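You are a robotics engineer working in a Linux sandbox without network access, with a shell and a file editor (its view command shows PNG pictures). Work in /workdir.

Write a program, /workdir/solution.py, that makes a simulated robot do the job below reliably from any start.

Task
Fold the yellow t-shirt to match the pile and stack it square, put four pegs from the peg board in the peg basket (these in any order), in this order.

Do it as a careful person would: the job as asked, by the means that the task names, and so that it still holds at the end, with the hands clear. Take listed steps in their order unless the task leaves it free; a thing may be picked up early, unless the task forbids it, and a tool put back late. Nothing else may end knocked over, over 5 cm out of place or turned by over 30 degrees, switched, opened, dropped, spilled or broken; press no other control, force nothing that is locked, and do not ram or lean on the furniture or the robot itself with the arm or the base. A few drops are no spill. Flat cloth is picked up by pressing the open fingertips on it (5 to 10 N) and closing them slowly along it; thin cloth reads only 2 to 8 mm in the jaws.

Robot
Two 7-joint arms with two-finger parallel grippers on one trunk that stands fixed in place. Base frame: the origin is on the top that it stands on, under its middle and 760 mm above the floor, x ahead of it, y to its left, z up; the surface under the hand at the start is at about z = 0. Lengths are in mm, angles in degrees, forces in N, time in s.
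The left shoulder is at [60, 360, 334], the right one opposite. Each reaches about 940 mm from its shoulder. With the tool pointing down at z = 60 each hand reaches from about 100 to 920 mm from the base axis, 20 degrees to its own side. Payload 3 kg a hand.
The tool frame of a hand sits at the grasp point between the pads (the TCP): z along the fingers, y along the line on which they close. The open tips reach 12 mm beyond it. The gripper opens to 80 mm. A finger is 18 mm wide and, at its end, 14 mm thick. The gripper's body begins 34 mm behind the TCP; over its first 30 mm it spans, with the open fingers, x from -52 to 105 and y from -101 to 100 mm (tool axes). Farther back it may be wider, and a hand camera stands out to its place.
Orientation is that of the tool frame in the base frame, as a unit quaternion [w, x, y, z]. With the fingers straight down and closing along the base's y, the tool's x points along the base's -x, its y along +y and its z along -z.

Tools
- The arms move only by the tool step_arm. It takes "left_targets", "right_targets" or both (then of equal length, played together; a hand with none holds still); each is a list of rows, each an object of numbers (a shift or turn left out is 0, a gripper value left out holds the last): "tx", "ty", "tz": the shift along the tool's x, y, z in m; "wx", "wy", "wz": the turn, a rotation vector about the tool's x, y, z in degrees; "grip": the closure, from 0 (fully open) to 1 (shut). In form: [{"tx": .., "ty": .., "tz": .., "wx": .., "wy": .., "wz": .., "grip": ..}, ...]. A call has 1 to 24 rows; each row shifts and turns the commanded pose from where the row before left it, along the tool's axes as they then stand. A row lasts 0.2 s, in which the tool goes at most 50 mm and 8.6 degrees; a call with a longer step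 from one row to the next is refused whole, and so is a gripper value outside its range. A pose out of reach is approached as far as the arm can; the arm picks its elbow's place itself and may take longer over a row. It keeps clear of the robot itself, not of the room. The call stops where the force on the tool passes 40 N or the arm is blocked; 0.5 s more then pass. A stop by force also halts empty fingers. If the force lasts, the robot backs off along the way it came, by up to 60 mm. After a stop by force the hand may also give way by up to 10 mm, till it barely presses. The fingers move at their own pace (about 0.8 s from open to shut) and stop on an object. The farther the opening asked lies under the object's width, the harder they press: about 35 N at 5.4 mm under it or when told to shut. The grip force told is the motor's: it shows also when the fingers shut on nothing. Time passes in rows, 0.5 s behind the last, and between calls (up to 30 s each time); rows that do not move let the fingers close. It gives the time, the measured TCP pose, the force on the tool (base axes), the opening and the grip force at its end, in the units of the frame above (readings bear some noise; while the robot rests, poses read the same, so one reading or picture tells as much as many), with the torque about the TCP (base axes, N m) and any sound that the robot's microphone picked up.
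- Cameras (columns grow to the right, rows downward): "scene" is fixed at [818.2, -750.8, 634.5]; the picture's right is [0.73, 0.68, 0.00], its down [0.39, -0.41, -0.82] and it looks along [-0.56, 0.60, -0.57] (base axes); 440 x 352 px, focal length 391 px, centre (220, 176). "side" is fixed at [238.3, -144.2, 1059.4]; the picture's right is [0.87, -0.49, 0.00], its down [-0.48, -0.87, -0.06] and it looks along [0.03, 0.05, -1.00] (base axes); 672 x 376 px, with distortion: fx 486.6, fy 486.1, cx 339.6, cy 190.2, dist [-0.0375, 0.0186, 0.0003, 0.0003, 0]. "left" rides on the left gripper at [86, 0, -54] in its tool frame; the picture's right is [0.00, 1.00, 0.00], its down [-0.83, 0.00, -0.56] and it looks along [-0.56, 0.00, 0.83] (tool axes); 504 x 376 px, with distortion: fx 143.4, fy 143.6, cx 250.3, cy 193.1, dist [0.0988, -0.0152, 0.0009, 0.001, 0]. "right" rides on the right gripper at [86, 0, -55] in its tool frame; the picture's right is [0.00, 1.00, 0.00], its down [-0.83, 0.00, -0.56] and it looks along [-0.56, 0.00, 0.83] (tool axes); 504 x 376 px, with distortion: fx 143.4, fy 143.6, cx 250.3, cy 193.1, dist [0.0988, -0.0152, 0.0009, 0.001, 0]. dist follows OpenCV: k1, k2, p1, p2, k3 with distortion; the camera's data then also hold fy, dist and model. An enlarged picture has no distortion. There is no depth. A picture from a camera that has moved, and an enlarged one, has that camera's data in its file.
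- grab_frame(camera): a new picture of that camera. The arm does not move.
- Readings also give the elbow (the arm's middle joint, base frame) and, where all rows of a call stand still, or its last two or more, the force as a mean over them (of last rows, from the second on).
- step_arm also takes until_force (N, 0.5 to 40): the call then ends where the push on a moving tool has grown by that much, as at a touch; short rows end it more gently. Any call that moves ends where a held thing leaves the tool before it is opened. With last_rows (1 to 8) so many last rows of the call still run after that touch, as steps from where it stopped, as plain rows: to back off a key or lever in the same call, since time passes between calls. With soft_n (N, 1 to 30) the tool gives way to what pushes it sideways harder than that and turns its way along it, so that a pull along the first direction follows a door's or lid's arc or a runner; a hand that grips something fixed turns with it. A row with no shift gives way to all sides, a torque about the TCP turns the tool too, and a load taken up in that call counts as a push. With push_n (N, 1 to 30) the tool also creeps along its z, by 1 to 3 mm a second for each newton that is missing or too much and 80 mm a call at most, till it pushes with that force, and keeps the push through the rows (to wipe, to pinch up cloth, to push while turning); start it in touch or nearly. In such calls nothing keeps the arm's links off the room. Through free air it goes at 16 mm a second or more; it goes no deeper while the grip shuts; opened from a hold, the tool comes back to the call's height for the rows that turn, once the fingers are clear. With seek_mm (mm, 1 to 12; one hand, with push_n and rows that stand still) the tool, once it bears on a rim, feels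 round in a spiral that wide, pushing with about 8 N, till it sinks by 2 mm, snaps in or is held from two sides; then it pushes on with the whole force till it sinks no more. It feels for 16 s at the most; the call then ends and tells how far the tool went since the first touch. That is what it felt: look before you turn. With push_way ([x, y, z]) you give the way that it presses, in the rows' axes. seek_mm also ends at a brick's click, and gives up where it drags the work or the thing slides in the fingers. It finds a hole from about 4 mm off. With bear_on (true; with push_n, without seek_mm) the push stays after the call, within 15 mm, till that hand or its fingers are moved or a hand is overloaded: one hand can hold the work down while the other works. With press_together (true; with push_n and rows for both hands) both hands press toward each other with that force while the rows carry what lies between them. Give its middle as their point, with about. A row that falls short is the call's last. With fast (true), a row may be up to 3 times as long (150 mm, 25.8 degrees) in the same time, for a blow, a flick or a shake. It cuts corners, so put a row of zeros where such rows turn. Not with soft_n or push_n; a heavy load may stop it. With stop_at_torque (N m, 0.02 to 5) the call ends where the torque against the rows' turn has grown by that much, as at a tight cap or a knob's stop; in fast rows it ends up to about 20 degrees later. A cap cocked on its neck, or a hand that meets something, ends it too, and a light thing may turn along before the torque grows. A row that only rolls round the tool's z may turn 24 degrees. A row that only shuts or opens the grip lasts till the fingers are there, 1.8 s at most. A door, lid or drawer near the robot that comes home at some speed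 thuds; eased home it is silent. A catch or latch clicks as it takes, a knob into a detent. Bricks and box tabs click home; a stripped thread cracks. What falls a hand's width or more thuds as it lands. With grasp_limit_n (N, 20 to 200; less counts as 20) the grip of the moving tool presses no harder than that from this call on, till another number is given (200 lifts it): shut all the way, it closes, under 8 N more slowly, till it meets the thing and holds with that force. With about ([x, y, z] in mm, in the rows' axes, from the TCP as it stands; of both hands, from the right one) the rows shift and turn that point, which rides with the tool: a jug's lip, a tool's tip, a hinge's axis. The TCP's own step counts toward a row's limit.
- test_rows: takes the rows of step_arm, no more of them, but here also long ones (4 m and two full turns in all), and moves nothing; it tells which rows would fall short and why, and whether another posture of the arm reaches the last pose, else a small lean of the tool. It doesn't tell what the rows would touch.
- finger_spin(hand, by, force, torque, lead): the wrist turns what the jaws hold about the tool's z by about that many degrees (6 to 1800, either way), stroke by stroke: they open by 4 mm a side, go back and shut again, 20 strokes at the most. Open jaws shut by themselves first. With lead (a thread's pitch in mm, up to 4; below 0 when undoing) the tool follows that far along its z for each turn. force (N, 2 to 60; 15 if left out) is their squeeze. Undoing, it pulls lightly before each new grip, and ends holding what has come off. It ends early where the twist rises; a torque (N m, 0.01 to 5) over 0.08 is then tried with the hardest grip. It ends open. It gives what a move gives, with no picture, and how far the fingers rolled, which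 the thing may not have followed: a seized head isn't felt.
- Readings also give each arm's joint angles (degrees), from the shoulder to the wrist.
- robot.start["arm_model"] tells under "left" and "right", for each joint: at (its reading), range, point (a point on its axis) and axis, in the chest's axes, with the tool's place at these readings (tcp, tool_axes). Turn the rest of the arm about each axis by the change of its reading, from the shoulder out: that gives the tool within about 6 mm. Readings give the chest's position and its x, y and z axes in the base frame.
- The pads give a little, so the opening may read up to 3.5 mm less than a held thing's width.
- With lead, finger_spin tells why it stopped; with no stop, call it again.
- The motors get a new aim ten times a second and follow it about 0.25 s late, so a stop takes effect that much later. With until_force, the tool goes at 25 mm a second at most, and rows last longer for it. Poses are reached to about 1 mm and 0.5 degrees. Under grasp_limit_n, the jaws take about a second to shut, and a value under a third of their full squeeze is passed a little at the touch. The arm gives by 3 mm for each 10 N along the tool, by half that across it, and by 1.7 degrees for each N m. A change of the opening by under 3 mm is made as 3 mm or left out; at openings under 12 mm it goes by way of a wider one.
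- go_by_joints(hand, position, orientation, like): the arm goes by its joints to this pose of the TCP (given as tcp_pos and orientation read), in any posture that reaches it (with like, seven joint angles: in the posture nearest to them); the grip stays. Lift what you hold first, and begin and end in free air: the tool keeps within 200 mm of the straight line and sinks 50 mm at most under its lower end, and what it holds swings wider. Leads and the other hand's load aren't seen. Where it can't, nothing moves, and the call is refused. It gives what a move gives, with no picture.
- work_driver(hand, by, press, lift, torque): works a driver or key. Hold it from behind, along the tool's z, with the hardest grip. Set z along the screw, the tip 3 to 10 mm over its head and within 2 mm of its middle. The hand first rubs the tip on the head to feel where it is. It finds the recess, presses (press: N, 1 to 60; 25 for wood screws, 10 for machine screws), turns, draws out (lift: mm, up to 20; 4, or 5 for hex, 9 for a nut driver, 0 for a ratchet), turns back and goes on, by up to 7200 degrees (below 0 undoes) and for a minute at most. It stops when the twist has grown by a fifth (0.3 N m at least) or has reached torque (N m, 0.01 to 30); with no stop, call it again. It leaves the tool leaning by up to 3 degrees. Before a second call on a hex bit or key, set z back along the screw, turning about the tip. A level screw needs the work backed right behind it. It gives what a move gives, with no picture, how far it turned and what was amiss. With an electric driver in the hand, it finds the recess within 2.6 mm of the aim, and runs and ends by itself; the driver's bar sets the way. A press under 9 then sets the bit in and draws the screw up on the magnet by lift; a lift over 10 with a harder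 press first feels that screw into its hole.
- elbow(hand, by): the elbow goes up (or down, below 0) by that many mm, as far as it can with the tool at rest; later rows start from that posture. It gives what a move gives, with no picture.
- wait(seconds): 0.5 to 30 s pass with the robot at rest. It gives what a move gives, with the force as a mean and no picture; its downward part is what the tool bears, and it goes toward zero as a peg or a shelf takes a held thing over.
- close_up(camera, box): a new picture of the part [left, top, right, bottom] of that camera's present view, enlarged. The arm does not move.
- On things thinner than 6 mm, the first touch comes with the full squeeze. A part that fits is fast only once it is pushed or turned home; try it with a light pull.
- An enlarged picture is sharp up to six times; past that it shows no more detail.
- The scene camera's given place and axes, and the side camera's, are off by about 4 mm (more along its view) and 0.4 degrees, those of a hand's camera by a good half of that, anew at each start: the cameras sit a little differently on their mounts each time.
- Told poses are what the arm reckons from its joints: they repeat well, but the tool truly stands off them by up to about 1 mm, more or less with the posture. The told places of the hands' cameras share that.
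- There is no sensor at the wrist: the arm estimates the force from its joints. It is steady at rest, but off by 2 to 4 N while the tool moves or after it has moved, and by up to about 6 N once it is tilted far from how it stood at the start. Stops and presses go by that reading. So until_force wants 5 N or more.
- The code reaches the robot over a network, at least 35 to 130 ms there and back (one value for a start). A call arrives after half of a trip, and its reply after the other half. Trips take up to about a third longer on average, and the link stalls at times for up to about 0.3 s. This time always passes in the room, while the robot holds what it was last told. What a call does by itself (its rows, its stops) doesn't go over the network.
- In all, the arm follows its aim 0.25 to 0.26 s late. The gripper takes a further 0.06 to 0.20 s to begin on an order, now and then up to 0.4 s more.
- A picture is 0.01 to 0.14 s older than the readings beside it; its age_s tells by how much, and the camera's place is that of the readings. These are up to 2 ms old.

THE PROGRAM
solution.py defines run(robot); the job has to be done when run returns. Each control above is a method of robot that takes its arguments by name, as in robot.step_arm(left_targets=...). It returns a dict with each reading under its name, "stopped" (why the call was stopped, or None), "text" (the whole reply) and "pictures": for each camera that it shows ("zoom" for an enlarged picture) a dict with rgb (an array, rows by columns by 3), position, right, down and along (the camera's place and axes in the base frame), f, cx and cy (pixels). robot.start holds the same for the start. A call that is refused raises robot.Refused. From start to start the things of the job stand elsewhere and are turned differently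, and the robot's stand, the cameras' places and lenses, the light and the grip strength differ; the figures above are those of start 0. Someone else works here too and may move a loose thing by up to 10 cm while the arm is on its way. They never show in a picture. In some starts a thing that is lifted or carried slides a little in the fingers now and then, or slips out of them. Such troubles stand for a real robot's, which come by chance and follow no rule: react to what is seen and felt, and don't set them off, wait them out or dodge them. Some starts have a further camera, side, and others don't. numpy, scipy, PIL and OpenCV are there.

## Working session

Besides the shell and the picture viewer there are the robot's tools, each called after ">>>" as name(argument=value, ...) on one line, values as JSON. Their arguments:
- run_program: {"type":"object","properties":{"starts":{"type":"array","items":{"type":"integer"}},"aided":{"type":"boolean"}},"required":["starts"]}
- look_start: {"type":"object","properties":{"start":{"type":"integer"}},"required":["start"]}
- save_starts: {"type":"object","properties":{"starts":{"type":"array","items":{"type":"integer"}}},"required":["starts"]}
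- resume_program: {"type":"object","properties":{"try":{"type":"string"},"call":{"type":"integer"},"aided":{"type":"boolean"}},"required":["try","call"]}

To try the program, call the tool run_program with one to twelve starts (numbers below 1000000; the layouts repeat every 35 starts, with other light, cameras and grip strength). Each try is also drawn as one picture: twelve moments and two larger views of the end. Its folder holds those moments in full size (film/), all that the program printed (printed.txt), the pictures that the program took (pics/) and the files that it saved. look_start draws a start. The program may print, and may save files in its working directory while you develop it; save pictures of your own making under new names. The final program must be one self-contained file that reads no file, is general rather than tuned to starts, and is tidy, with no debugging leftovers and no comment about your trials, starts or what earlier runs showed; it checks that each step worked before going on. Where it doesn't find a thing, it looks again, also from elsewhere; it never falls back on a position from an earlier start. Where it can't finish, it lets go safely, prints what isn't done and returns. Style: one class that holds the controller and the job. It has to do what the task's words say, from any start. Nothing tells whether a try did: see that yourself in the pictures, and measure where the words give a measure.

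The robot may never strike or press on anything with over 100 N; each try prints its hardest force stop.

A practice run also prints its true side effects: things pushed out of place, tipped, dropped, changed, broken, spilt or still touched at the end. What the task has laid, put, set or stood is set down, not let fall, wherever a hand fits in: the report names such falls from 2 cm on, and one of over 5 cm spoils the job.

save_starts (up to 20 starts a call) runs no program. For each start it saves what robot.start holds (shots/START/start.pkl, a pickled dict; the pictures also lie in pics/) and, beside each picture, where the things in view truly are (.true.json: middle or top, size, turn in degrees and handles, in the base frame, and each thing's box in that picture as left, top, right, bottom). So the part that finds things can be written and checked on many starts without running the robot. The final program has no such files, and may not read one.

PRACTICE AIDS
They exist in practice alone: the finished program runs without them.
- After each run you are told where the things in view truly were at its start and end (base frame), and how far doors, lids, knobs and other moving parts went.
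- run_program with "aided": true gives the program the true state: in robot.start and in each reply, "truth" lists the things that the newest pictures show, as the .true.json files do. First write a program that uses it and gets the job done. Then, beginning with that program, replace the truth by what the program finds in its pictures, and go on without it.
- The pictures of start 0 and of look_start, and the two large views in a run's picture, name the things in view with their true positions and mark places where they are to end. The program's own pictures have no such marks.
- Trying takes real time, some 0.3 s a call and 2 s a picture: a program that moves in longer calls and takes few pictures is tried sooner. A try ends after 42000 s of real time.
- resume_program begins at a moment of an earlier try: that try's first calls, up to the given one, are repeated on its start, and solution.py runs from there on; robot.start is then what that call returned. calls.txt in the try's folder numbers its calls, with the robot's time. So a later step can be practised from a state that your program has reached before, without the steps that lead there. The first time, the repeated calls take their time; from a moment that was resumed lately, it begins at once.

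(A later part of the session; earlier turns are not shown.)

```bash
cd /workdir; cat src/b_move.py; sed -n 1,60p src/a_geo.py
```

```text
class Job:
    """The controller of the two arms, and the job that they do. A step that fails raises RuntimeError."""

    def __init__(self, robot):
        self.robot = robot
        self.pose, self.yaw, self.lean = {}, {}, {}
        self.shut = dict.fromkeys(HANDS, False)
        self.read(robot.start)
        self.edge = self.things = self.room = self.lane = self.red = self.leaf = self.shading = self.basket = None
        self.mid = self.toe = 0.0
        self.ends, self.last, self.newer, self.ease = None, [], 0, 0
        self.shunned, self.missed = [], []

    # Moving the arms

    def read(self, reply):
        self.reading = reply
        for hand in HANDS:
            frame = Rotation.from_quat(np.roll(reply[hand + '_orientation'], -1)).as_matrix()
            self.pose[hand] = np.array(reply[hand + '_tcp_pos'], float), frame
            self.lean[hand] = unit(frame[:2, 2]) * np.degrees(np.arccos(np.clip(-frame[2, 2], -1, 1)))
            closing = frame[:, 1] @ attitude(0, self.lean[hand])
            self.yaw[hand] = wrap(angle([closing[1], closing[0]]), -SIDE[hand] * 90)

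    def tcp(self, hand):
        return self.pose[hand][0]

    def opening(self, hand):
        return self.reading[hand + '_gripper_width']

    def holds(self, hand):
        return self.shut[hand] and 0.5 < self.opening(hand) < 24 and self.reading[hand + '_grip_force'] > 2

    def play(self, tracks, **options):
        """Runs rows of (position, tool axes, opening) for each hand. Tells whether a wanted touch ended them."""
        for first in range(0, max(map(len, tracks.values())), 24):
            call, goals = dict(options), {}
            for hand, track in tracks.items():
                pos, frame = self.pose[hand]
                rows = call[hand + '_targets'] = []
                for next_pos, next_frame, gap in track[first:first + 24]:
                    shift = (next_pos - pos) @ frame / 1000
                    turn = Rotation.from_matrix(frame.T @ next_frame).as_rotvec(degrees=True)
                    if norm(shift) > 0.049 or norm(turn) > 8.4:
                        call['fast'] = True
                    rows.append(dict(zip(('tx', 'ty', 'tz', 'wx', 'wy', 'wz'), np.r_[shift, turn].round(7).tolist())))
                    if gap is not None:
                        rows[-1]['grip'], self.shut[hand] = 1 - gap / 80, gap < 2
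                    pos, frame = next_pos, next_frame
                goals[hand] = pos
            try:
                self.read(self.robot.step_arm(**call))
            except self.robot.Refused as refusal:
                raise RuntimeError(refusal) from None
            self.note('step', {k: v for k, v in call.items() if 'targets' not in k}, len(rows), goals)
            stopped = self.reading['stopped']
            if stopped and 'until_force' in options and 'the force on the tool' in stopped:
                return True
            if stopped:
                raise RuntimeError(stopped)
            if 'push_n' not in options and any(norm(self.tcp(hand) - goals[hand]) > 15 for hand in tracks):
                raise RuntimeError('an arm fell short of its goal')
        return False

    def go(self, *legs, **options):
        """Runs straight legs, each {hand: dict(pos, yaw, lean, gap), 'speed': mm/s, 'rows': the fewest rows}."""
        tracks = {hand: [] for hand in HANDS if any(hand in leg for leg in legs)}
        now = {hand: np.r_[self.tcp(hand), self.yaw[hand], self.lean[hand]] for hand in tracks}
        for leg in legs:
            goals, rows = dict(now), leg.get('rows', 1)
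            for hand in tracks:
                goal = leg.get(hand, {})
                if 'pos' in goal:
                    lean = reachable(hand, goal['pos'], goal.get('lean', (0, 0)))
                    goals[hand] = np.r_[goal['pos'], goal.get('yaw', now[hand][3]), lean]
                step = goals[hand] - now[hand]
                rows = max(rows, int(np.ceil(max(norm(step[:3]) / (0.2 * leg.get('speed', 450)), norm(step[3:]) / 17))))
            for hand, track in tracks.items():
                for row in np.linspace(now[hand], goals[hand], rows + 1)[1:]:
                    lean = reachable(hand, row[:3], row[4:]) if (goals[hand] != now[hand]).any() else row[4:]
                    track.append((row[:3], attitude(row[3], lean), leg.get(hand, {}).get('gap')))
            now = goals
        return self.play(tracks, **options)

    def shifted(self, hands, by, speed):
        return dict({hand: dict(pos=self.tcp(hand) + by, lean=self.lean[hand]) for hand in hands}, speed=speed)

    def set_jaws(self, hands, gap):
        self.go({hand: dict(gap=gap) for hand in hands})

    def feel(self, leg):
        """Lowers the hands along a slow leg until a touch is felt twice at one height, or to the leg's end."""
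        hands, last = [hand for hand in HANDS if hand in leg], np.inf
        for _ in range(5):
            if not self.go(leg, until_force=5):
                return
            height = self.tcp(hands[0])[2]
            if last - height < 2.5:
                break
            last = height
            self.go(self.shifted(hands, (0, 0, 3), 50))
        self.go(self.shifted(hands, (0, 0, 1), 50))

    def repose(self, hand, pos, yaw, lean=(0, 0), gap=None):
        """Goes to a pose by the joints, ending with the elbow upright."""
        lean = reachable(hand, pos, lean)
        like = np.array(upright(hand, pos, yaw, lean))
        turn = np.roll(Rotation.from_matrix(attitude(yaw, lean)).as_quat(), 1)
        try:
            self.read(self.robot.go_by_joints(hand=hand, position=np.asarray(pos, float).tolist(),
                                              orientation=turn.tolist(), like=like.tolist()))
            self.note('step', 'joints', hand, {hand: pos})
        except self.robot.Refused:
            self.note('refused', hand, pos)
            return
        if gap is not None and abs(self.opening(hand) - gap) > 3:
            self.set_jaws([hand], gap)

    def travel(self, *legs, twist=75):
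        """Moves empty hands through free air, and mends the posture of an arm that has twisted on the way."""
        goals = {hand: legs[-1][hand] for hand in HANDS if hand in legs[-1]}
        try:
            self.go(*legs)
        except RuntimeError:
            if self.reading['stopped']:
                raise
        for _ in range(2):
            for hand, goal in goals.items():
                joints = self.reading[hand + '_joint angles']
                if norm(self.tcp(hand) - goal['pos']) > 15 or abs(joints[2]) > twist or abs(joints[4]) > 75:
                    self.repose(hand, **goal)
            if all(norm(self.tcp(hand) - goal['pos']) <= 15 for hand, goal in goals.items()):
                return
        raise RuntimeError('a hand cannot get to its place')

    @staticmethod
    def above(hand, spot, z=140):
        """A place over a spot, moved away from the hand's shoulder where the arm would be cramped."""
        least = SHOULDER[hand][0] + np.sqrt(max(335 ** 2 - (spot[1] - SHOULDER[hand][1]) ** 2, 0))
        return np.array([np.clip(least, spot[0], spot[0] + 80), spot[1], z])

    @staticmethod
    def parked(hand):
        return dict(pos=np.array([400, SIDE[hand] * 400, 340]), yaw=-SIDE[hand] * 80, gap=40)

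    def clear(self, **goals):
        """Lifts the hands off the work and takes them to their goals; a hand without a goal is parked."""
        goals = {hand: goals.get(hand, self.parked(hand)) for hand in HANDS}
        if all(norm(self.tcp(hand) - goal['pos']) < 10 for hand, goal in goals.items()):
            return
        low, legs = [hand for hand in HANDS if self.tcp(hand)[2] < 135], []
        if low:
            legs = [self.shifted(low, (0, 0, 35), 200), {h: dict(pos=self.above(h, self.tcp(h), 180)) for h in low}]
        if self.tcp('left')[1] - self.tcp('right')[1] < 140 or self.tcp('right')[1] > 0:
            apart = {h: np.clip(self.tcp(h) * (1, SIDE[h], 1), (290, 170, 280), (500, 900, 900)) for h in HANDS}
            legs.append({hand: dict(pos=pos * (1, SIDE[hand], 1)) for hand, pos in apart.items()})
        self.travel(*legs, goals)

    # Looking

    def photo(self, hand, points):
        """An enlarged picture of the part of a hand camera's view that holds the points, without the fingers."""
        pos, frame = self.pose[hand]
        camera = dict(self.robot.start['pictures'][hand], position=pos + frame @ (86, 0, -54.5), right=frame[:, 1],
                      down=frame @ (-0.827, 0, -0.562), along=frame @ (-0.562, 0, 0.827))
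        pixels = project(camera, points)
        low = np.clip(np.nanmin(pixels, 0), 2, (440, 160))
        high = np.clip(np.nanmax(pixels, 0), low + 40, (502, 230))
        reply = self.robot.close_up(camera=hand, box=np.r_[low, high].astype(int).tolist())
        self.saw(reply)
        return reply['pictures']['zoom']

    def overhead(self, middle, z, half_x, half_y):
        """A picture taken straight above a place by the left hand, with the right hand out of the way."""
        self.clear(left=dict(pos=at(np.subtract(middle, (20, 10)), z), yaw=-90, lean=(0, 15), gap=40))
        return self.photo('left', box(middle, half_x, half_y))

    def map_things(self, things):
        """Notes what stands on the table besides the shirt, the room round it, and the free lane in the middle."""
        self.things = np.any([*parts(things & (X > 150) & (X < self.edge - 12), 400), np.zeros_like(things)], 0)
        self.room = CELL * (ndi.distance_transform_edt(~self.things) - ndi.distance_transform_edt(self.things))
        sides = Y[self.things & (X > 350)]
        self.lane = sides[sides < self.mid].max(initial=-300), sides[sides > self.mid].min(initial=300)
        self.mid = np.clip(np.mean(self.lane), -100, 100)

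    def survey(self):
        """Finds the table's far edge and the things round the crumpled shirt."""
        for middle in (360, 0), (420, -60), (400, 80):
            image, seen = flatten(self.overhead(middle, 560, 300, 480), 5)
            warm, blue, yellow, red = tones(image, seen)
            heap = find_cloth(yellow, red)
            if heap is not None:
                rest = grow(warm | blue, 2, -2) & ~grow(heap, 22)
                rim = rest & (abs(Y) < 100) & (X > 480)
                if area(rim) > 800:
                    self.edge = np.median(X[rim])
                    self.map_things(rest)
                    self.note('edge', self.edge, 'lane', *self.lane)
                    self.keep('survey', image=image, mask=self.things)
                    return
        raise RuntimeError('the shirt and the edge of the table are not found')

    def look(self, z=6):
        """The shirt's outline on the table. Also notes its print, its shading, and where the other things stand now."""
        for middle, width in ((360, self.mid), 320), ((360, self.mid), 520), ((400, 220), 420), ((400, -160), 420):
            pic = self.overhead(middle, 560, 300, width)
            image, seen = flatten(pic, z)
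            warm, blue, yellow, red = tones(image, seen)
            cloth = find_cloth(yellow & (X < self.edge + 55), red)
            if cloth is not None and (width > 400 or seen[grow(cloth, 6)].all()):
                self.map_things(np.where(seen & ~grow(cloth, 12), grow(warm | blue, -2, 2), self.things))
                self.red = grow(cloth, -4) & red
                self.leaf = grow(cloth, -6) & grow(self.red, 30) & (image[..., 1] > image[..., 0])
                self.shading = ndi.gaussian_gradient_magnitude(np.log(image[..., 1] + 4), 1.5)
                self.show(pic, image, cloth)
                return cloth
        raise RuntimeError('the shirt is not found')

    def find_pile(self):
        """Middle and direction of the folded shirts."""
        near = np.array([390.0, 320.0])
        for shift in (0, 0), (0, 0), (60, -90), (40, 90):
            pic = self.overhead(near + shift, 480, 230, 230)
            image, seen = flatten(pic, PILE_TOP - 4)
            piles = parts(grow(tones(image, seen)[1] & (X < self.edge), 2, -6, 4), 15000)
            if piles:
                pile = min(piles, key=lambda part: norm(GRID[part].mean(0) - near))
                near, way, size = rectangle(pile, 0, 44)
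                self.note('pile', near, way, size, self.thing('folded blue'))
                self.keep('pile', pic, image, pile)
                if seen[grow(pile, 6)].all() and abs(size - PILE_SIZE + 18).max() < 25:
                    return near - 3 * heading(way), way
        raise RuntimeError('the pile is not found')

"""Folds the yellow t-shirt and stacks it on its pile, then puts the four pegs in their basket.

The shirt is shaken out and laid face down with its collar away from the robot. Its sides are folded in and its hem
is folded up. The packet is lifted by that fold and laid on the pile, which turns it over, so the collar is on top.
Everything is found in pictures of the hand cameras, redrawn as plans of the table. Units are mm and degrees.
"""
import contextlib
import itertools

import cv2
import numpy as np
from numpy.linalg import norm
from scipy import ndimage as ndi
from scipy.spatial.transform import Rotation

HANDS = ('left', 'right')
SIDE = {'left': 1.0, 'right': -1.0}
OTHER = {'left': 'right', 'right': 'left'}
SHOULDER = {'left': np.array([60.0, 360.0]), 'right': np.array([60.0, -360.0])}
SHOULDER_HEIGHT = 334
UPPER_ARM, FOREARM = 327, 393
WRIST_SPAN = (233, 690)
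BODY = np.array([(x, y, -34) for x in (-40, 0, 40) for y in (-100, -50, 0, 50, 100)]
                + [(x, y, -38) for x in (75, 105) for y in (-25, 25)], float)

CELL = 2.0
ORIGIN = np.array([-40.0, -600.0])
GRID = np.dstack(np.meshgrid(ORIGIN[0] + CELL * np.arange(400), ORIGIN[1] + CELL * np.arange(600)))
X, Y = GRID[..., 0], GRID[..., 1]

SHIRT = np.array([(0, 155), (130, 155), (237, 181), (275, 210), (310, 236), (350, 185)], float)
FOLD = 92
PACKET = 226
MARGINS = (4, 3, 2, 1, 0, None)
PILE_TOP = 52
PILE_SIZE = np.array([224.0, 184.0])
BASKET_HALF = np.array([75.0, 65.0])
RIM = 50


def unit(v):
    return np.asarray(v, float) / max(norm(v), 1e-9)


def heading(deg):
    return np.array([np.cos(np.radians(deg)), np.sin(np.radians(deg))])


def axes(deg):
    return np.array([heading(deg), heading(deg + 90)])


def angle(v):
    return float(np.degrees(np.arctan2(v[1], v[0])))


def wrap(deg, near=0.0, period=360):
    return near + (deg - near + period / 2) % period - period / 2
```

```bash
cd /workdir; ls runs | tail -30; grep -n -i "block" runs/026_start*/log.txt | cut -c1-300 | head -30; cat dev/hooks.py | head -90
```

```text
024_start54
024_start56
024_start61
024_start63
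024_start73
024_start74
025_start100
025_start101
025_start102
025_start103
025_start104
025_start105
025_start106
025_start107
025_start108
025_start109
025_start110
025_start111
026_start107
026_start112
026_start113
026_start114
026_start115
026_start116
026_start117
026_start118
026_start119
026_start120
026_start121
026_start122
runs/026_start112/log.txt:1316:       stopped in row 3 (right hand): the arm was blocked (forearm on the other arm); the commanded pose is now the measured one ['the right forearm leant on something, up to 16 N']
runs/026_start112/log.txt:1317:    TROUBLE stopped in row 3 (right hand): the arm was blocked (forearm on the other arm); the commanded pose is now the measured one carry>go>play
runs/026_start112/log.txt:1319:       stopped in row 2 (left hand): the arm was blocked (arm near the other arm); the commanded pose is now the measured one ['the left forearm leant on something, up to 9 N']
runs/026_start112/log.txt:1320:    TROUBLE stopped in row 2 (left hand): the arm was blocked (arm near the other arm); the commanded pose is now the measured one blaming>fold_shirt>lay_on_pile>carry>go>play
runs/026_start112/log.txt:1322:       stopped in row 9 (left hand): the arm was blocked (arm near the other arm); the commanded pose is now the measured one []
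runs/026_start112/log.txt:1323:    TROUBLE stopped in row 9 (left hand): the arm was blocked (arm near the other arm); the commanded pose is now the measured one blaming>recover>go>play
runs/026_start114/log.txt:268:       stopped in row 2 (left hand): the arm was blocked (arm near the other arm); the commanded pose is now the measured one []
runs/026_start114/log.txt:269:    TROUBLE stopped in row 2 (left hand): the arm was blocked (arm near the other arm); the commanded pose is now the measured one blaming>fold_shirt>lay_on_pile>go>play
runs/026_start115/log.txt:829:       stopped in row 4 (right hand): the arm was blocked (forearm on the other arm); the commanded pose is now the measured one ['the left forearm leant on something, up to 24 N']
runs/026_start115/log.txt:830:    TROUBLE stopped in row 4 (right hand): the arm was blocked (forearm on the other arm); the commanded pose is now the measured one carry>go>play
import time, pickle, traceback, sys
CHOICE = {}
def VARY(name, default): return CHOICE.get(name, default)
class Debug:
    t0 = time.time(); k = 0; truth = None; shown = (None, None, None); pic = None
    def saw(s, reply): s.truth = reply.get('truth'); s.pic = reply['pictures']['zoom']
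    def show(s, *a): s.shown = a
    def blame(s):
        e = sys.exc_info(); s.note('TROUBLE', str(e[1]), '>'.join(f.name for f in traceback.extract_tb(e[2])))
    @contextlib.contextmanager
    def blaming(s):
        try: yield
        except RuntimeError: s.blame()
    def note(s, *a):
        r = s.reading
        f = lambda v: ' '.join('%.0f' % x for x in v)
        def nice(x):
            if isinstance(x, dict): return {k: nice(v) for k, v in x.items()}
            if isinstance(x, (list, tuple)): return [nice(v) for v in x]
            if isinstance(x, (np.ndarray, float, np.generic)): return np.round(x, 2 if np.max(np.abs(x*1.0)) < 2 else 1).tolist() if not isinstance(x, np.bool_) else bool(x)
            return x
        with open('log.txt', 'a') as o:
            if a[0] == 'step':
                goals = a[-1]; fr = sys._getframe(1)
                while fr.f_code.co_name in ('play', 'go', 'travel', 'repose', 'set_jaws'): fr = fr.f_back
                print('[%4.0f|%5.1f]' % (time.time()-s.t0, r['time_s']), fr.f_code.co_name, *[x for x in a[1:-1] if x != {'fast': True} and x != {}], *['%s %s (%s) F %s w%.1f g%.0f j%d/%d' % (h[0].upper(), f(r[h+'_tcp_pos']), f(np.array(goals[h])-r[h+'_tcp_pos']), f(r[h+'_ft_force']), r[h+'_gripper_width'], r[h+'_grip_force'], *r[h+'_joint angles'][1:3]) for h in goals], file=o)
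                std = tuple(k+':' for k in r)
                extra = [l for l in r['text'].split('\n') if l.strip() and not l.startswith(std) and not l.startswith(('chest', 'truth', 'stops so far'))]
                if extra or r['stopped']: print('      ', r['stopped'], str(extra)[:400], file=o)
                with open('joints.txt', 'a') as j: print(r['time_s'], r['left_joint angles'], r['right_joint angles'], file=j)
            else: print('   ', *[nice(x) for x in a], file=o)
    def thing(s, name):
        for t in s.truth or []:
            if t['name'].startswith(name) and 'centre' in t: return {k: v for k, v in t.items() if k not in ('name', 'box')}
    def nearest_peg(s, p):
        T = [t for t in s.truth or [] if t['name'] == 'peg' and 'centre' in t]
        if T: t = min(T, key=lambda t: norm(p-t['centre'][:2])); return t['centre'], t['yaw']
    def keep(s, name, pic=None, image=None, mask=None, marks=(), **more):
        if pic is None and image is None: pic, image, mask = s.shown
        pic = pic or s.pic
        s.k += 1; name = '%02d_%s' % (s.k, name)
        pickle.dump(dict(pic=pic, truth=s.truth, mask=None if mask is None else np.packbits(mask), marks=marks, time=s.reading['time_s'], edge=s.edge, things=None if s.things is None else np.packbits(s.things), state=(s.newer, s.last, s.ease, s.shunned, s.mid), basket=s.basket, pose=dict(s.pose), **more), open(name+'.pkl', 'wb'))
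        t = s.thing('yellow'); s.note('keep', name, *([t['own_corners'], t['neck'], t['lies_open'], t['top_z']] if t and 'peg' not in name and 'close' not in name and 'rech' not in name else []))
        if image is None:
            cv2.imwrite(name+'.jpg', pic['rgb'][:, :, ::-1]); return
        im = np.ascontiguousarray(np.clip(image, 0, 255).astype(np.uint8)[:, :, ::-1])
        px = lambda p: tuple(int(round(v)) for v in (np.array(p[:2])-ORIGIN)/CELL)
        if mask is not None: cv2.drawContours(im, cv2.findContours(mask.astype(np.uint8), 0, 1)[0], -1, (255, 0, 255), 1)
        if t:
            for p, c in zip(t['own_corners']+[t['neck']], [(0,0,255),(0,0,255),(0,255,0),(0,255,0),(255,255,255)]): cv2.circle(im, px(p), 3, c, -1)
        for i, p in enumerate(marks): cv2.drawMarker(im, px(p), (255, 0, 0), i % 2, 12, 2)
        ys = GRID[mask][:, 1] if mask is not None and mask.any() else np.zeros(1)
        top = int(np.clip((1200-600-ys.mean())/2-160, 0, 280))
        cv2.imwrite(name+'.jpg', im[::-1][top:top+320, 50:360])
    def zoom(s, name, c, r=260):
        if DRY: return
        pic = s.robot.start['pictures']['scene']; P = np.array(c, float)+r*np.array([[x, y, z*.8] for x in (-1, 1) for y in (-.7, .7) for z in (-1, 1)]); uv = project(pic, P)
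        h, w = pic['rgb'].shape[:2]; lo = np.clip(np.nanmin(uv, 0), 1, [w-50, h-50]); hi = np.clip(np.nanmax(uv, 0), lo+40, [w-1, h-1])
        try: s.saw(s.robot.close_up(camera='scene', box=[int(v) for v in (*lo, *hi)])); s.keep(name, s.pic)
        except s.robot.Refused as e: s.note(str(e))
    def spy(s, name, pile):
        if DRY: return
        if name == 'over': s.keep(name+'L', s.photo('left', [at(pile+[x, y], z) for x in (-200, 200) for y in (-150, 150) for z in (0, 300)]))
        s.zoom(name, [*pile, 250 if name == 'over' else 90], 270 if name == 'over' else 150)
    def peek(s, name, hands, wanted):
        if DRY or not wanted: return
        r = s.robot.grab_frame(camera='left'); s.truth = r.get('truth'); s.keep(name+'L', r['pictures']['left'])
        if name == 'mid': s.zoom(name, [*s.span()[0], 90], 220)
    def portrait(s, pile, way):
        s.note('TRUE', s.thing('yellow'), s.thing('folded blue'))
        if DRY: return
        try:
            s.clear(left=dict(pos=at(pile+[120, -190], 170), yaw=-125, lean=(0, 0), gap=70)); s.keep('oblique', s.photo('left', [at(pile+[x, y], z) for x in (-130, 130) for y in (-130, 130) for z in (0, 90)]))
            s.clear(left=dict(pos=np.array([420, 480, 520]), yaw=-90)); s.zoom('final', [*pile, 60], 140)
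        except RuntimeError: s.blame()
DRY = False
```

```bash
cd /workdir; sed -n 1290,1330p runs/026_start112/log.txt | cut -c1-260; echo ------; sed -n 250,275p runs/026_start114/log.txt | cut -c1-260; echo -----; sed -n 815,840p runs/026_start115/log.txt | cut -c1-260
```

```text
[11972|2154.8] clear 1 R 400 -400 340 (-0 -0 -0) F 1 -0 1 w39.8 g0 j-37/0
    free edge right [88.0, 88.0, 86.0, 86.0, 84.0, 88.0, 86.0, 88.0, 88.0] low [82.0, 86.0, 88.0, 88.0, 88.0]
    shape [402.9, -29.1] -8.2 [426.0, 173.4] out 6.5
    keep 113_strip
    spots {'left': [[218.0, 60.9], -98.2], 'right': [[195.3, -63.9], 81.8]} sides [62.7, -64.1] ends [-213.8, -218.4] far 219.8 length 435.9
[11975|2157.6] pinch 9 L 217 61 140 (1 -1 -0) F 1 0 -0 w40.3 g0 j-12/-3 R 218 -63 139 (-1 -1 1) F 2 -2 2 w42.8 g0 j-15/44
[11979|2159.6] pinch 4 L 219 61 26 (-1 0 0) F 0 -2 -1 w40.3 g0 j15/0 R 196 -64 27 (-0 0 -1) F 1 -0 1 w42.7 g0 j17/15
[11995|2162.1] nip {'push_n': 7} 5 L 219 60 17 (0 0 9) F 1 -1 6 w3.9 g22 j18/1 R 195 -64 20 (0 -0 7) F 2 -0 6 w2.8 g22 j18/11
[12013|2164.8] turn_over 9 L 394 36 175 (-1 -0 4) F 1 -2 1 w3.9 g22 j13/8 R 370 -90 178 (-0 1 1) F 0 -2 -1 w2.8 g22 j28/82
[12032|2167.3] turn_over 9 L 567 10 50 (1 0 0) F 1 -2 1 w3.9 g22 j41/11 R 545 -113 50 (0 -0 0) F 1 0 2 w2.6 g22 j44/46
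[12041|2168.3] draw_off 1 L 567 10 50 (0 0 0) F 1 -2 1 w15.8 g0 j41/11 R 544 -113 50 (0 0 0) F 1 0 2 w15.6 g0 j44/46
[12050|2169.3] draw_off 2 L 585 8 66 (0 -0 -0) F 0 -1 -1 w15.8 g0 j41/11 R 563 -116 66 (-0 1 0) F 2 -0 0 w15.6 g0 j44/47
[12057|2172.8] clear 9 L 367 307 479 (3 3 1) F 1 -3 -3 w39.8 g0 j-42/6 R 398 -400 339 (2 -0 1) F 3 0 1 w39.6 g0 j-42/25
    pile [435.2, 292.9] -25.0 [203.3, 168.2] None
    keep 114_pile
[12059|2175.3] clear 5 L 342 -73 561 (-2 -2 -1) F 0 -2 -1 w39.8 g0 j6/43 R 399 -399 340 (1 -1 -0) F 3 -1 1 w39.6 g0 j-42/25
    shape [494.5, -39.4] -6.7 [206.4, 175.4] out 3.6
    keep 115_packet
    spots {'left': [[418.5, 39.0], -96.7], 'right': [[399.9, -100.2], 83.3]} sides [69.0, -71.4] ends [-100.7, -102.9] far 110.0 length 211.8
[12061|2177.7] pinch 8 L 419 39 140 (-0 0 0) F 1 0 -1 w43.8 g0 j9/28 R 399 -100 141 (1 -0 -1) F 0 -1 2 w43.6 g0 j-8/97
[12064|2182.0] pinch joints right R 399 -100 140 (1 -0 -0) F 2 -1 2 w43.6 g0 j0/4
[12074|2184.2] pinch 4 L 419 38 36 (-1 1 0) F 1 -1 -1 w43.8 g0 j26/17 R 400 -101 36 (-1 0 0) F 3 -2 2 w43.6 g0 j19/0
[12139|2190.5] nip {'push_n': 7} 5 L 419 37 25 (0 1 11) F -0 -2 7 w7.8 g12 j27/16 R 400 -101 26 (0 -0 10) F 2 -1 7 w7.0 g21 j21/0
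[12163|2192.9] carry 9 L 518 77 296 (-0 -0 3) F 0 -3 -1 w7.4 g11 j0/27 R 501 -60 297 (-2 -0 2) F 2 -1 0 w6.5 g22 j10/11
    lean 0 low 42.0 hangs [226.7, 228.9] near -107.9
[12185|2195.7] carry 9 L 515 95 298 (-71 271 -7) F 2 -3 0 w7.4 g10 j-1/-19 R 489 -29 296 (-104 269 -3) F 1 0 2 w6.5 g22 j10/13
       stopped in row 3 (right hand): the arm was blocked (forearm on the other arm); the commanded pose is now the measured one ['the right forearm leant on something, up to 16 N']
    TROUBLE stopped in row 3 (right hand): the arm was blocked (forearm on the other arm); the commanded pose is now the measured one carry>go>play
[12198|2197.6] carry 14 L 514 99 297 (-70 267 -7) F 0 -3 -2 w7.4 g11 j-2/-39 R 488 -25 296 (-103 265 -3) F 2 -1 0 w6.5 g22 j10/19
       stopped in row 2 (left hand): the arm was blocked (arm near the other arm); the commanded pose is now the measured one ['the left forearm leant on something, up to 9 N']
    TROUBLE stopped in row 2 (left hand): the arm was blocked (arm near the other arm); the commanded pose is now the measured one blaming>fold_shirt>lay_on_pile>carry>go>play
[12221|2200.2] recover 10 L 379 -2 182 (81 1 -112) F -1 -2 -0 w7.4 g11 j3/-16 R 382 -129 183 (78 1 -113) F -1 1 0 w6.3 g22 j-11/23
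       stopped in row 9 (left hand): the arm was blocked (arm near the other arm); the commanded pose is now the measured one []
    TROUBLE stopped in row 9 (left hand): the arm was blocked (arm near the other arm); the commanded pose is now the measured one blaming>recover>go>play
[12231|2201.4] recover 1 L 379 -2 183 (-0 -0 -0) F 1 -3 -1 w36.4 g0 j2/-16 R 381 -129 183 (0 -0 0) F -1 1 -0 w36.3 g0 j-11/23
[12242|2204.5] clear 8 L 340 -111 560 (-0 1 -0) F 0 -3 -2 w40.4 g0 j12/-2 R 401 -398 340 (-1 -2 -0) F 1 0 1 w40.3 g0 j-37/-4
[12245|2207.5] clear 7 L 403 399 340 (-3 1 0) F 0 -3 -0 w40.4 g0 j-49/-39 R 494 -329 330 (-0 2 0) F 1 1 1 w34.3 g0 j-17/10
    basket [[513.7, -411.0], 92] None
    pegs [[1.0299999713897705, [259.7, -387.0], 90], [0.8999999761581421, [399.7, -351.0], 90], [0.8999999761581421, [307.7, -347.0], 90], [0.8500000238418579, [353.7, -351.0], 85]]
    keep 116_pegs
[12251|2212.0] clear 4 L 400 400 340 (0 -0 0) F 1 -2 0 w40.4 g0 j-49/-39 R 388 -60 330 (2 0 0) F 1 0 1 w34.3 g0 j-10/31
------
    keep 20_pile
[3564|415.7] clear 4 L 340 32 562 (0 0 -2) F -1 1 -0 w40.3 g0 j-15/33 R 400 -401 340 (-0 1 0) F 2 -1 1 w39.6 g0 j-43/-28
    shape [473.0, 61.1] 0.12 [220.3, 171.4] out 5.4
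    keep 21_packet
    spots {'left': [[382.0, 129.0], -89.9], 'right': [[376.0, -9.0], 90.1]} sides [68.1, -69.9] ends [-106.9, -113.2] far 120.1 length 230.1
[3566|418.1] pinch 8 L 382 130 140 (0 -1 0) F -0 2 1 w44.3 g0 j-3/25 R 376 -9 139 (0 0 1) F 2 -3 1 w43.6 g0 j7/-6
[3567|419.1] pinch 2 L 382 129 72 (-0 0 -0) F -1 1 2 w44.3 g0 j10/20 R 376 -9 72 (0 -0 0) F -1 -0 0 w43.6 g0 j17/-6
[3579|421.3] feel {'until_force': 5} 8 L 382 129 36 (-0 0 0) F -1 -0 1 w44.3 g0 j18/12 R 376 -9 36 (-0 -0 -0) F 0 -2 1 w43.6 g0 j23/-4
[3622|424.7] nip {'push_n': 7} 5 L 382 128 26 (0 0 10) F -0 0 5 w5.0 g32 j20/9 R 376 -8 26 (0 -1 10) F -0 -2 6 w5.8 g32 j25/-4
[3651|427.1] carry 9 L 482 129 316 (-0 -1 1) F -1 -1 -0 w5.0 g32 j-11/23 R 478 -9 313 (-3 1 4) F -0 -1 -2 w5.4 g32 j12/2
    lean 45 low 42.0 hangs [243.0, 249.3] near -117.1
[3687|431.1] carry 11 L 313 459 305 (0 1 2) F -0 -2 0 w4.7 g32 j-49/-42 R 273 328 314 (1 -1 -1) F -1 -2 -1 w5.4 g32 j35/11
[3737|434.7] lay_on_pile 14 L 335 454 184 (0 -1 -1) F -1 -1 1 w4.4 g32 j-43/-62 R 299 319 186 (0 1 0) F -0 -0 1 w5.0 g32 j40/7
    keep 22_halfl
    keep 23_halfr
    collar end [96.0, 70.0] [-130.0, -130.0]
[3766|437.1] lay_on_pile 7 L 217 488 306 (0 -0 1) F 1 0 -2 w4.3 g32 j-52/-43 R 178 357 314 (0 -1 -1) F 0 -0 -1 w4.8 g32 j36/19
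[3773|437.9] lay_on_pile 11 L 217 488 306 (116 -34 -125) F 0 0 -1 w4.2 g31 j-52/-43 R 178 357 314 (125 -38 -125) F -0 0 0 w4.8 g32 j36/19
       stopped in row 2 (left hand): the arm was blocked (arm near the other arm); the commanded pose is now the measured one []
    TROUBLE stopped in row 2 (left hand): the arm was blocked (arm near the other arm); the commanded pose is now the measured one blaming>fold_shirt>lay_on_pile>go>play
[3828|442.2] recover 13 L 446 110 90 (14 -0 -20) F -1 -0 -0 w4.1 g32 j13/-15 R 460 -27 70 (0 -1 0) F -1 -1 0 w4.5 g32 j23/8
    TROUBLE an arm fell short of its goal blaming>recover>go>play
[3844|444.2] recover 1 L 445 111 90 (1 -1 0) F -0 -0 -0 w36.1 g0 j13/-15 R 460 -28 70 (0 1 0) F 0 -0 0 w35.5 g0 j23/8
[3850|446.5] clear 8 L 300 376 478 (1 -0 2) F 0 -1 -0 w40.1 g0 j-59/-12 R 399 -400 339 (1 0 1) F 2 1 -1 w39.5 g0 j-38/-12
    on pile 0
[3852|448.8] clear 4 L 342 31 561 (-2 0 -1) F -1 1 -0 w40.1 g0 j-12/11 R 400 -400 340 (-0 -0 0) F 1 -0 -1 w39.5 g0 j-38/-12
-----
[8155|1364.3] clear 8 L 370 308 480 (0 2 -0) F 0 0 -0 w40.2 g0 j53/147 R 399 -400 339 (1 -0 1) F 1 1 0 w40.3 g0 j-38/-7
[8158|1369.1] clear joints left L 370 309 480 (0 1 0) F 0 0 -0 w40.2 g0 j-41/5
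    pile [436.7, 371.6] -8.0 [201.8, 168.0] None
    keep 80_pile
[8160|1371.4] clear 4 L 339 20 561 (1 -2 -1) F -0 1 -1 w40.2 g0 j-13/32 R 399 -400 340 (1 -0 0) F 1 1 -1 w40.3 g0 j-38/-7
    shape [500.5, 0.6] -11.4 [204.7, 169.6] out 13.0
    keep 81_packet
    spots {'left': [[430.5, 82.7], -101.4], 'right': [[402.1, -47.2], 78.6]} sides [66.7, -66.3] ends [-100.9, -103.0] far 104.8 length 206.7
[8162|1373.5] pinch 7 L 430 82 141 (0 1 -1) F 0 0 -0 w44.2 g0 j6/20 R 400 -47 140 (2 0 0) F 2 0 -0 w44.3 g0 j6/20
[8167|1374.9] pinch 4 L 430 83 35 (1 -0 1) F -0 1 0 w44.2 g0 j23/12 R 402 -47 36 (-0 0 -0) F 2 0 -0 w44.5 g0 j23/12
[8205|1378.0] nip {'push_n': 7} 5 L 430 83 24 (-0 -0 11) F 0 -0 6 w5.6 g40 j25/10 R 402 -47 25 (-0 -1 11) F 0 1 7 w6.7 g35 j25/10
[8233|1380.6] carry 9 L 528 98 291 (-0 1 2) F 0 -0 -1 w5.6 g39 j0/19 R 502 -30 290 (-1 -0 3) F 0 2 0 w6.6 g34 j14/33
    lean 0 low 42.0 hangs [221.7, 223.8] near -105.4
[8251|1382.8] carry 10 L 515 142 293 (-90 298 -7) F -1 0 -1 w5.6 g39 j-5/-15 R 490 24 289 (-83 286 -1) F 0 -1 -1 w6.6 g35 j17/34
       stopped in row 4 (right hand): the arm was blocked (forearm on the other arm); the commanded pose is now the measured one ['the left forearm leant on something, up to 24 N']
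    TROUBLE stopped in row 4 (right hand): the arm was blocked (forearm on the other arm); the commanded pose is now the measured one carry>go>play
[8291|1387.5] carry 15 L 425 438 285 (1 1 1) F 0 -1 -0 w5.6 g39 j-34/-38 R 409 310 287 (-2 -0 1) F 0 0 -1 w6.4 g35 j45/29
       None ['the left forearm leant on something, up to 4 N']
[8327|1391.1] lay_on_pile 14 L 437 438 175 (-1 -0 -0) F -0 0 -0 w5.6 g39 j-18/-55 R 420 308 175 (0 -0 0) F 1 1 -0 w6.4 g34 j51/27
    keep 82_halfl
    keep 83_halfr
    collar end [64.0, 76.0] [-125.0, -114.0]
[8369|1394.3] lay_on_pile 6 L 516 426 94 (1 0 0) F 0 -1 -0 w5.6 g39 j-24/-125 R 500 296 95 (0 0 -1) F 0 0 -0 w6.4 g35 j63/24
[8422|1399.8] lay_on_pile 1 L 516 427 94 (-0 -0 0) F -1 0 -0 w21.6 g0 j-24/-125 R 500 296 95 (0 0 0) F 1 0 -0 w22.6 g0 j63/24
[8433|1401.8] lay_on_pile 5 L 474 432 266 (0 0 0) F 2 -1 0 w21.6 g0 j-30/-57 R 457 302 269 (-0 0 -0) F 2 1 -2 w22.4 g0 j48/27
[8435|1404.9] clear 12 L 460 368 160 (-2 0 -0) F 0 1 1 w79.8 g0 j-8/-45 R 402 -400 340 (-2 -0 -0) F 2 1 -1 w40.3 g0 j-37/0
```

```bash
cd /workdir; sed -n 60,175p src/a_geo.py
```

```text
def at(xy, z):
    return np.array([xy[0], xy[1], z], float)


def box(middle, half_x, half_y):
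    return [at(np.add(middle, (x, y)), 0) for x in (-half_x, half_x) for y in (-half_y, half_y)]


def attitude(yaw, lean):
    """Tool axes for fingers that point down, turned by yaw and leaning toward the level vector lean."""
    turn = Rotation.from_rotvec([lean[1], -lean[0], 0], degrees=True) * Rotation.from_euler('z', yaw, degrees=True)
    return turn.as_matrix() @ np.diag([-1.0, 1.0, -1.0])


def wrist(hand, pos, lean):
    """Where a pose puts the wrist, reckoned from its shoulder."""
    fingers = attitude(0, lean)[:, 2]
    flange = np.asarray(pos, float) - at(SHOULDER[hand], SHOULDER_HEIGHT) - 207 * fingers
    level = at(flange, 0)
    return flange - 88 * unit(level - fingers * (level @ fingers))


def strain(hand, pos, lean):
    """By how much a pose puts the wrist too near to its shoulder or too far from it."""
    span = norm(wrist(hand, pos, lean))
    return max(WRIST_SPAN[0] - span, span - WRIST_SPAN[1], 0)


def upright(hand, pos, yaw, lean):
    """Roughly the joint angles for a pose, with the elbow above the line from the shoulder to the wrist."""
    reach = wrist(hand, pos, lean)
    span, bearing = np.clip(norm(reach), *WRIST_SPAN), angle(reach)
    at_shoulder, at_elbow = (np.degrees(np.arccos((UPPER_ARM ** 2 + side ** 2 - across ** 2) / (2 * UPPER_ARM * side)))
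                             for side, across in ((span, FOREARM), (FOREARM, span)))
    lift, bend = 75.4 - angle((norm(reach[:2]), reach[2])) - at_shoulder, 206.7 - at_elbow
    pitch = 180 - lift - bend - lean @ heading(bearing)
    return [-SIDE[hand] * bearing, lift, 0, bend, 0, pitch, SIDE[hand] * (yaw - bearing)]


def off_stand(hand, pos, yaw, lean):
    """How far a gripper's body at a pose stays from the axis of that hand's arm stand."""
    return norm((pos + BODY @ attitude(yaw, lean).T)[:, :2] - SHOULDER[hand], axis=1).min()


def reachable(hand, pos, lean=(0, 0), way=None):
    """The lean nearest to the given one, changed along way, with which the arm reaches pos."""
    way = unit(pos[:2] - SHOULDER[hand]) if way is None else way
    leans = [np.asarray(lean, float) + k * way for k in sorted(range(-40, 41), key=abs)]
    easy = next((tried for tried in leans if strain(hand, pos, tried) == 0), None)
    return min(leans, key=lambda tried: strain(hand, pos, tried)) if easy is None else easy


def project(pic, points):
    d = np.asarray(points, float) - pic['position']
    depth = d @ pic['along']
    depth = np.where(depth > 1.0, depth, np.nan)
    x, y = d @ pic['right'] / depth, d @ pic['down'] / depth
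    if pic.get('dist') is not None:
        k1, k2, _, _, k3 = pic['dist']
        r = np.minimum(x * x + y * y, 4.5)
        x, y = np.array([x, y]) * (1 + r * (k1 + r * (k2 + r * k3)))
    return np.stack([pic['cx'] + pic['f'] * x, pic['cy'] + pic.get('fy', pic['f']) * y], -1)


def flatten(pic, z, grid=GRID):
    """A picture redrawn as a plan of the level z, and which of the plan's cells it shows."""
    uv = project(pic, np.dstack([grid, np.full(grid.shape[:2], float(z))]))
    u, v = np.moveaxis(np.nan_to_num(uv, nan=-9.0).astype(np.float32) - 0.5, 2, 0)
    height, width = pic['rgb'].shape[:2]
    seen = (u >= 0) & (u <= width - 1) & (v >= 0) & (v <= height - 1)
    return cv2.remap(pic['rgb'], u.copy(), v.copy(), cv2.INTER_LINEAR).astype(np.float32), seen


def tones(image, seen):
    """The warm cells (wood and the shirt), the blue ones, and of the warm ones the yellow and the red."""
    bright = image.max(2)
    table = np.median(image[seen & (bright <= np.percentile(bright[seen], 25))], 0) + 8
    balanced, level = image / (table / table.mean()) ** 0.7, table.mean() - 8
    r, _, b = np.moveaxis(cv2.GaussianBlur(balanced, (0, 0), 0.6), 2, 0)
    warm = seen & (r - b > 0.36 * r) & (r - b > 0.3 * level + 8)
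    blue = seen & (b - r > 0.22 * b) & (b > 1.3 * level + 10)
    tint = np.log(cv2.GaussianBlur(balanced, (0, 0), 1.0) + 4) @ (-1.4, 2.4, -1)
    return warm & (r - b > 0.45 * level + 8), blue, warm & (tint > 0.28), warm & (tint < -0.4)


def disc(mm):
    n = 2 * int(round(mm / CELL)) + 1
    return cv2.getStructuringElement(cv2.MORPH_ELLIPSE, (n, n))


def grow(mask, *steps):
    for mm in steps:
        mask = (cv2.dilate if mm > 0 else cv2.erode)(mask.astype(np.uint8), disc(abs(mm))) > 0
    return mask


def area(mask):
    return float(mask.sum()) * CELL ** 2


def parts(mask, least):
    """The connected parts of a mask that have at least that area, the largest first."""
    labels, n = ndi.label(mask)
    sizes = np.bincount(labels.ravel(), minlength=n + 1)[1:] * CELL ** 2
    return [ndi.binary_fill_holes(labels == i + 1) for i in np.argsort(-sizes) if sizes[i] >= least]


def sample(plan, points):
    cells = (np.asarray(points, float) - ORIGIN) / CELL
    values = ndi.map_coordinates(plan.astype(np.float32), cells.reshape(-1, 2).T[::-1], order=1)
    return values.reshape(cells.shape[:-1])


def window(mask, origin, direction, lengths, widths):
    """A mask sampled in a turned frame: one row for each length along the direction, one column for each width."""
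```

```bash
cd /workdir; grep -h "TROUBLE" runs/02[0-6]_start*/log.txt | sed -e 's/stopped in row [0-9]* //' -e 's/; the commanded pose is now the measured one//' -e 's/[0-9]\+\.[0-9]* N/X N/' | cut -c1-170 | sort | uniq -c | sort -rn | head -40; ls -d runs/02[0-6]_start*/log.txt | wc -l; grep -c RESULT runs/02[0-6]_start*/log.txt | awk -F: '{s+=$2} END {print s}'
```

```text
     19     TROUBLE the peg is not in the jaws basket_pegs>take_peg
     15     TROUBLE a hand cannot get to its place basket_pegs>take_peg>clear>travel
     12     TROUBLE the peg is not where it was seen basket_pegs>take_peg
     11     TROUBLE an arm fell short of its goal basket_pegs>take_peg>go>play
      6     TROUBLE fumble basket_pegs>pb>fumble
      5     TROUBLE the cloth is not caught open_out>shake>lay_by_hem>hoist>pinch
      4     TROUBLE the cloth is not caught open_out>shake>spread>hoist>pinch
      2     TROUBLE the cloth is not caught open_out>shake>turn>hoist>pinch
      2     TROUBLE the cloth is not caught open_out>once>shake>spread>hoist>pinch
      2     TROUBLE the cloth is not caught fold_side>pinch
      2     TROUBLE fumble basket_pegs>sd>fumble
      2     TROUBLE an arm fell short of its goal open_out>shake>spread>hoist>pinch>go>play
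      2     TROUBLE an arm fell short of its goal insist>fold_hem_up>take_near_end>pinch>go>play
      2     TROUBLE a hand cannot get to its place open_out>shake>spread>hoist>pinch>travel
      2     TROUBLE (right hand): the held thing left the tool basket_pegs>put_in_basket>go>play
      2     TROUBLE (right hand): the force on the tool passed its limit at 40 N (the readings are from after the stop) blaming>pinch>nip>play
      2     TROUBLE (right hand): the arm was blocked (forearm on the other arm) carry>go>play
      2     TROUBLE (left hand): the held thing left the tool main>test>go>play
      2     TROUBLE (left hand): the held thing left the tool basket_pegs>set_down>go>play
      2     TROUBLE (left hand): the force on the tool passed its limit at 52 N (the readings are from after the stop) blaming>pinch>nip>play
      1     TROUBLE the shirt does not come open blaming>fold_shirt>open_out
      1     TROUBLE the cloth is not caught open_out>once>shake>lay_by_hem>hoist>pinch
      1     TROUBLE the cloth is not caught insist>fold_hem_up>take_near_end>pinch
      1     TROUBLE an arm fell short of its goal open_out>shake>spread>hoist>go>play
      1     TROUBLE an arm fell short of its goal open_out>once>shake>spread>hoist>pinch>go>play
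      1     TROUBLE an arm fell short of its goal open_out>once>shake>spread>hoist>go>play
      1     TROUBLE an arm fell short of its goal blaming>recover>go>play
      1     TROUBLE an arm fell short of its goal basket_pegs>take_peg>feel>go>play
      1     TROUBLE a hand cannot get to its place open_out>once>shake>spread>hoist>pinch>travel
      1     TROUBLE (right hand): the held thing left the tool main>test>go>play
      1     TROUBLE (right hand): the force on the tool passed its limit at 63 N (the readings are from after the stop) blaming>pinch>nip>play
      1     TROUBLE (right hand): the force on the tool passed its limit at 61 N (the readings are from after the stop) blaming>pinch>nip>play
      1     TROUBLE (right hand): the force on the tool passed its limit at 57 N (the readings are from after the stop) blaming>pinch>nip>play
      1     TROUBLE (right hand): the force on the tool passed its limit at 49 N (the readings are from after the stop) blaming>pinch>nip>play
      1     TROUBLE (right hand): the force on the tool passed its limit at 46 N (the readings are from after the stop) blaming>pinch>nip>play
      1     TROUBLE (right hand): the force on the tool passed its limit at 127 N (the readings are from after the stop) blaming>pinch>play
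      1     TROUBLE (right hand): the arm was blocked (forearm on the other arm) blaming>fold_shirt>fold_hem_up>turn_over>go>play
      1     TROUBLE (left hand): the held thing left the tool open_out>once>shake>spread>hoist>go>play
      1     TROUBLE (left hand): the held thing left the tool basket_pegs>take_peg>go>play
      1     TROUBLE (left hand): the held thing left the tool basket_pegs>sd>set_down>go>play
72
98
```

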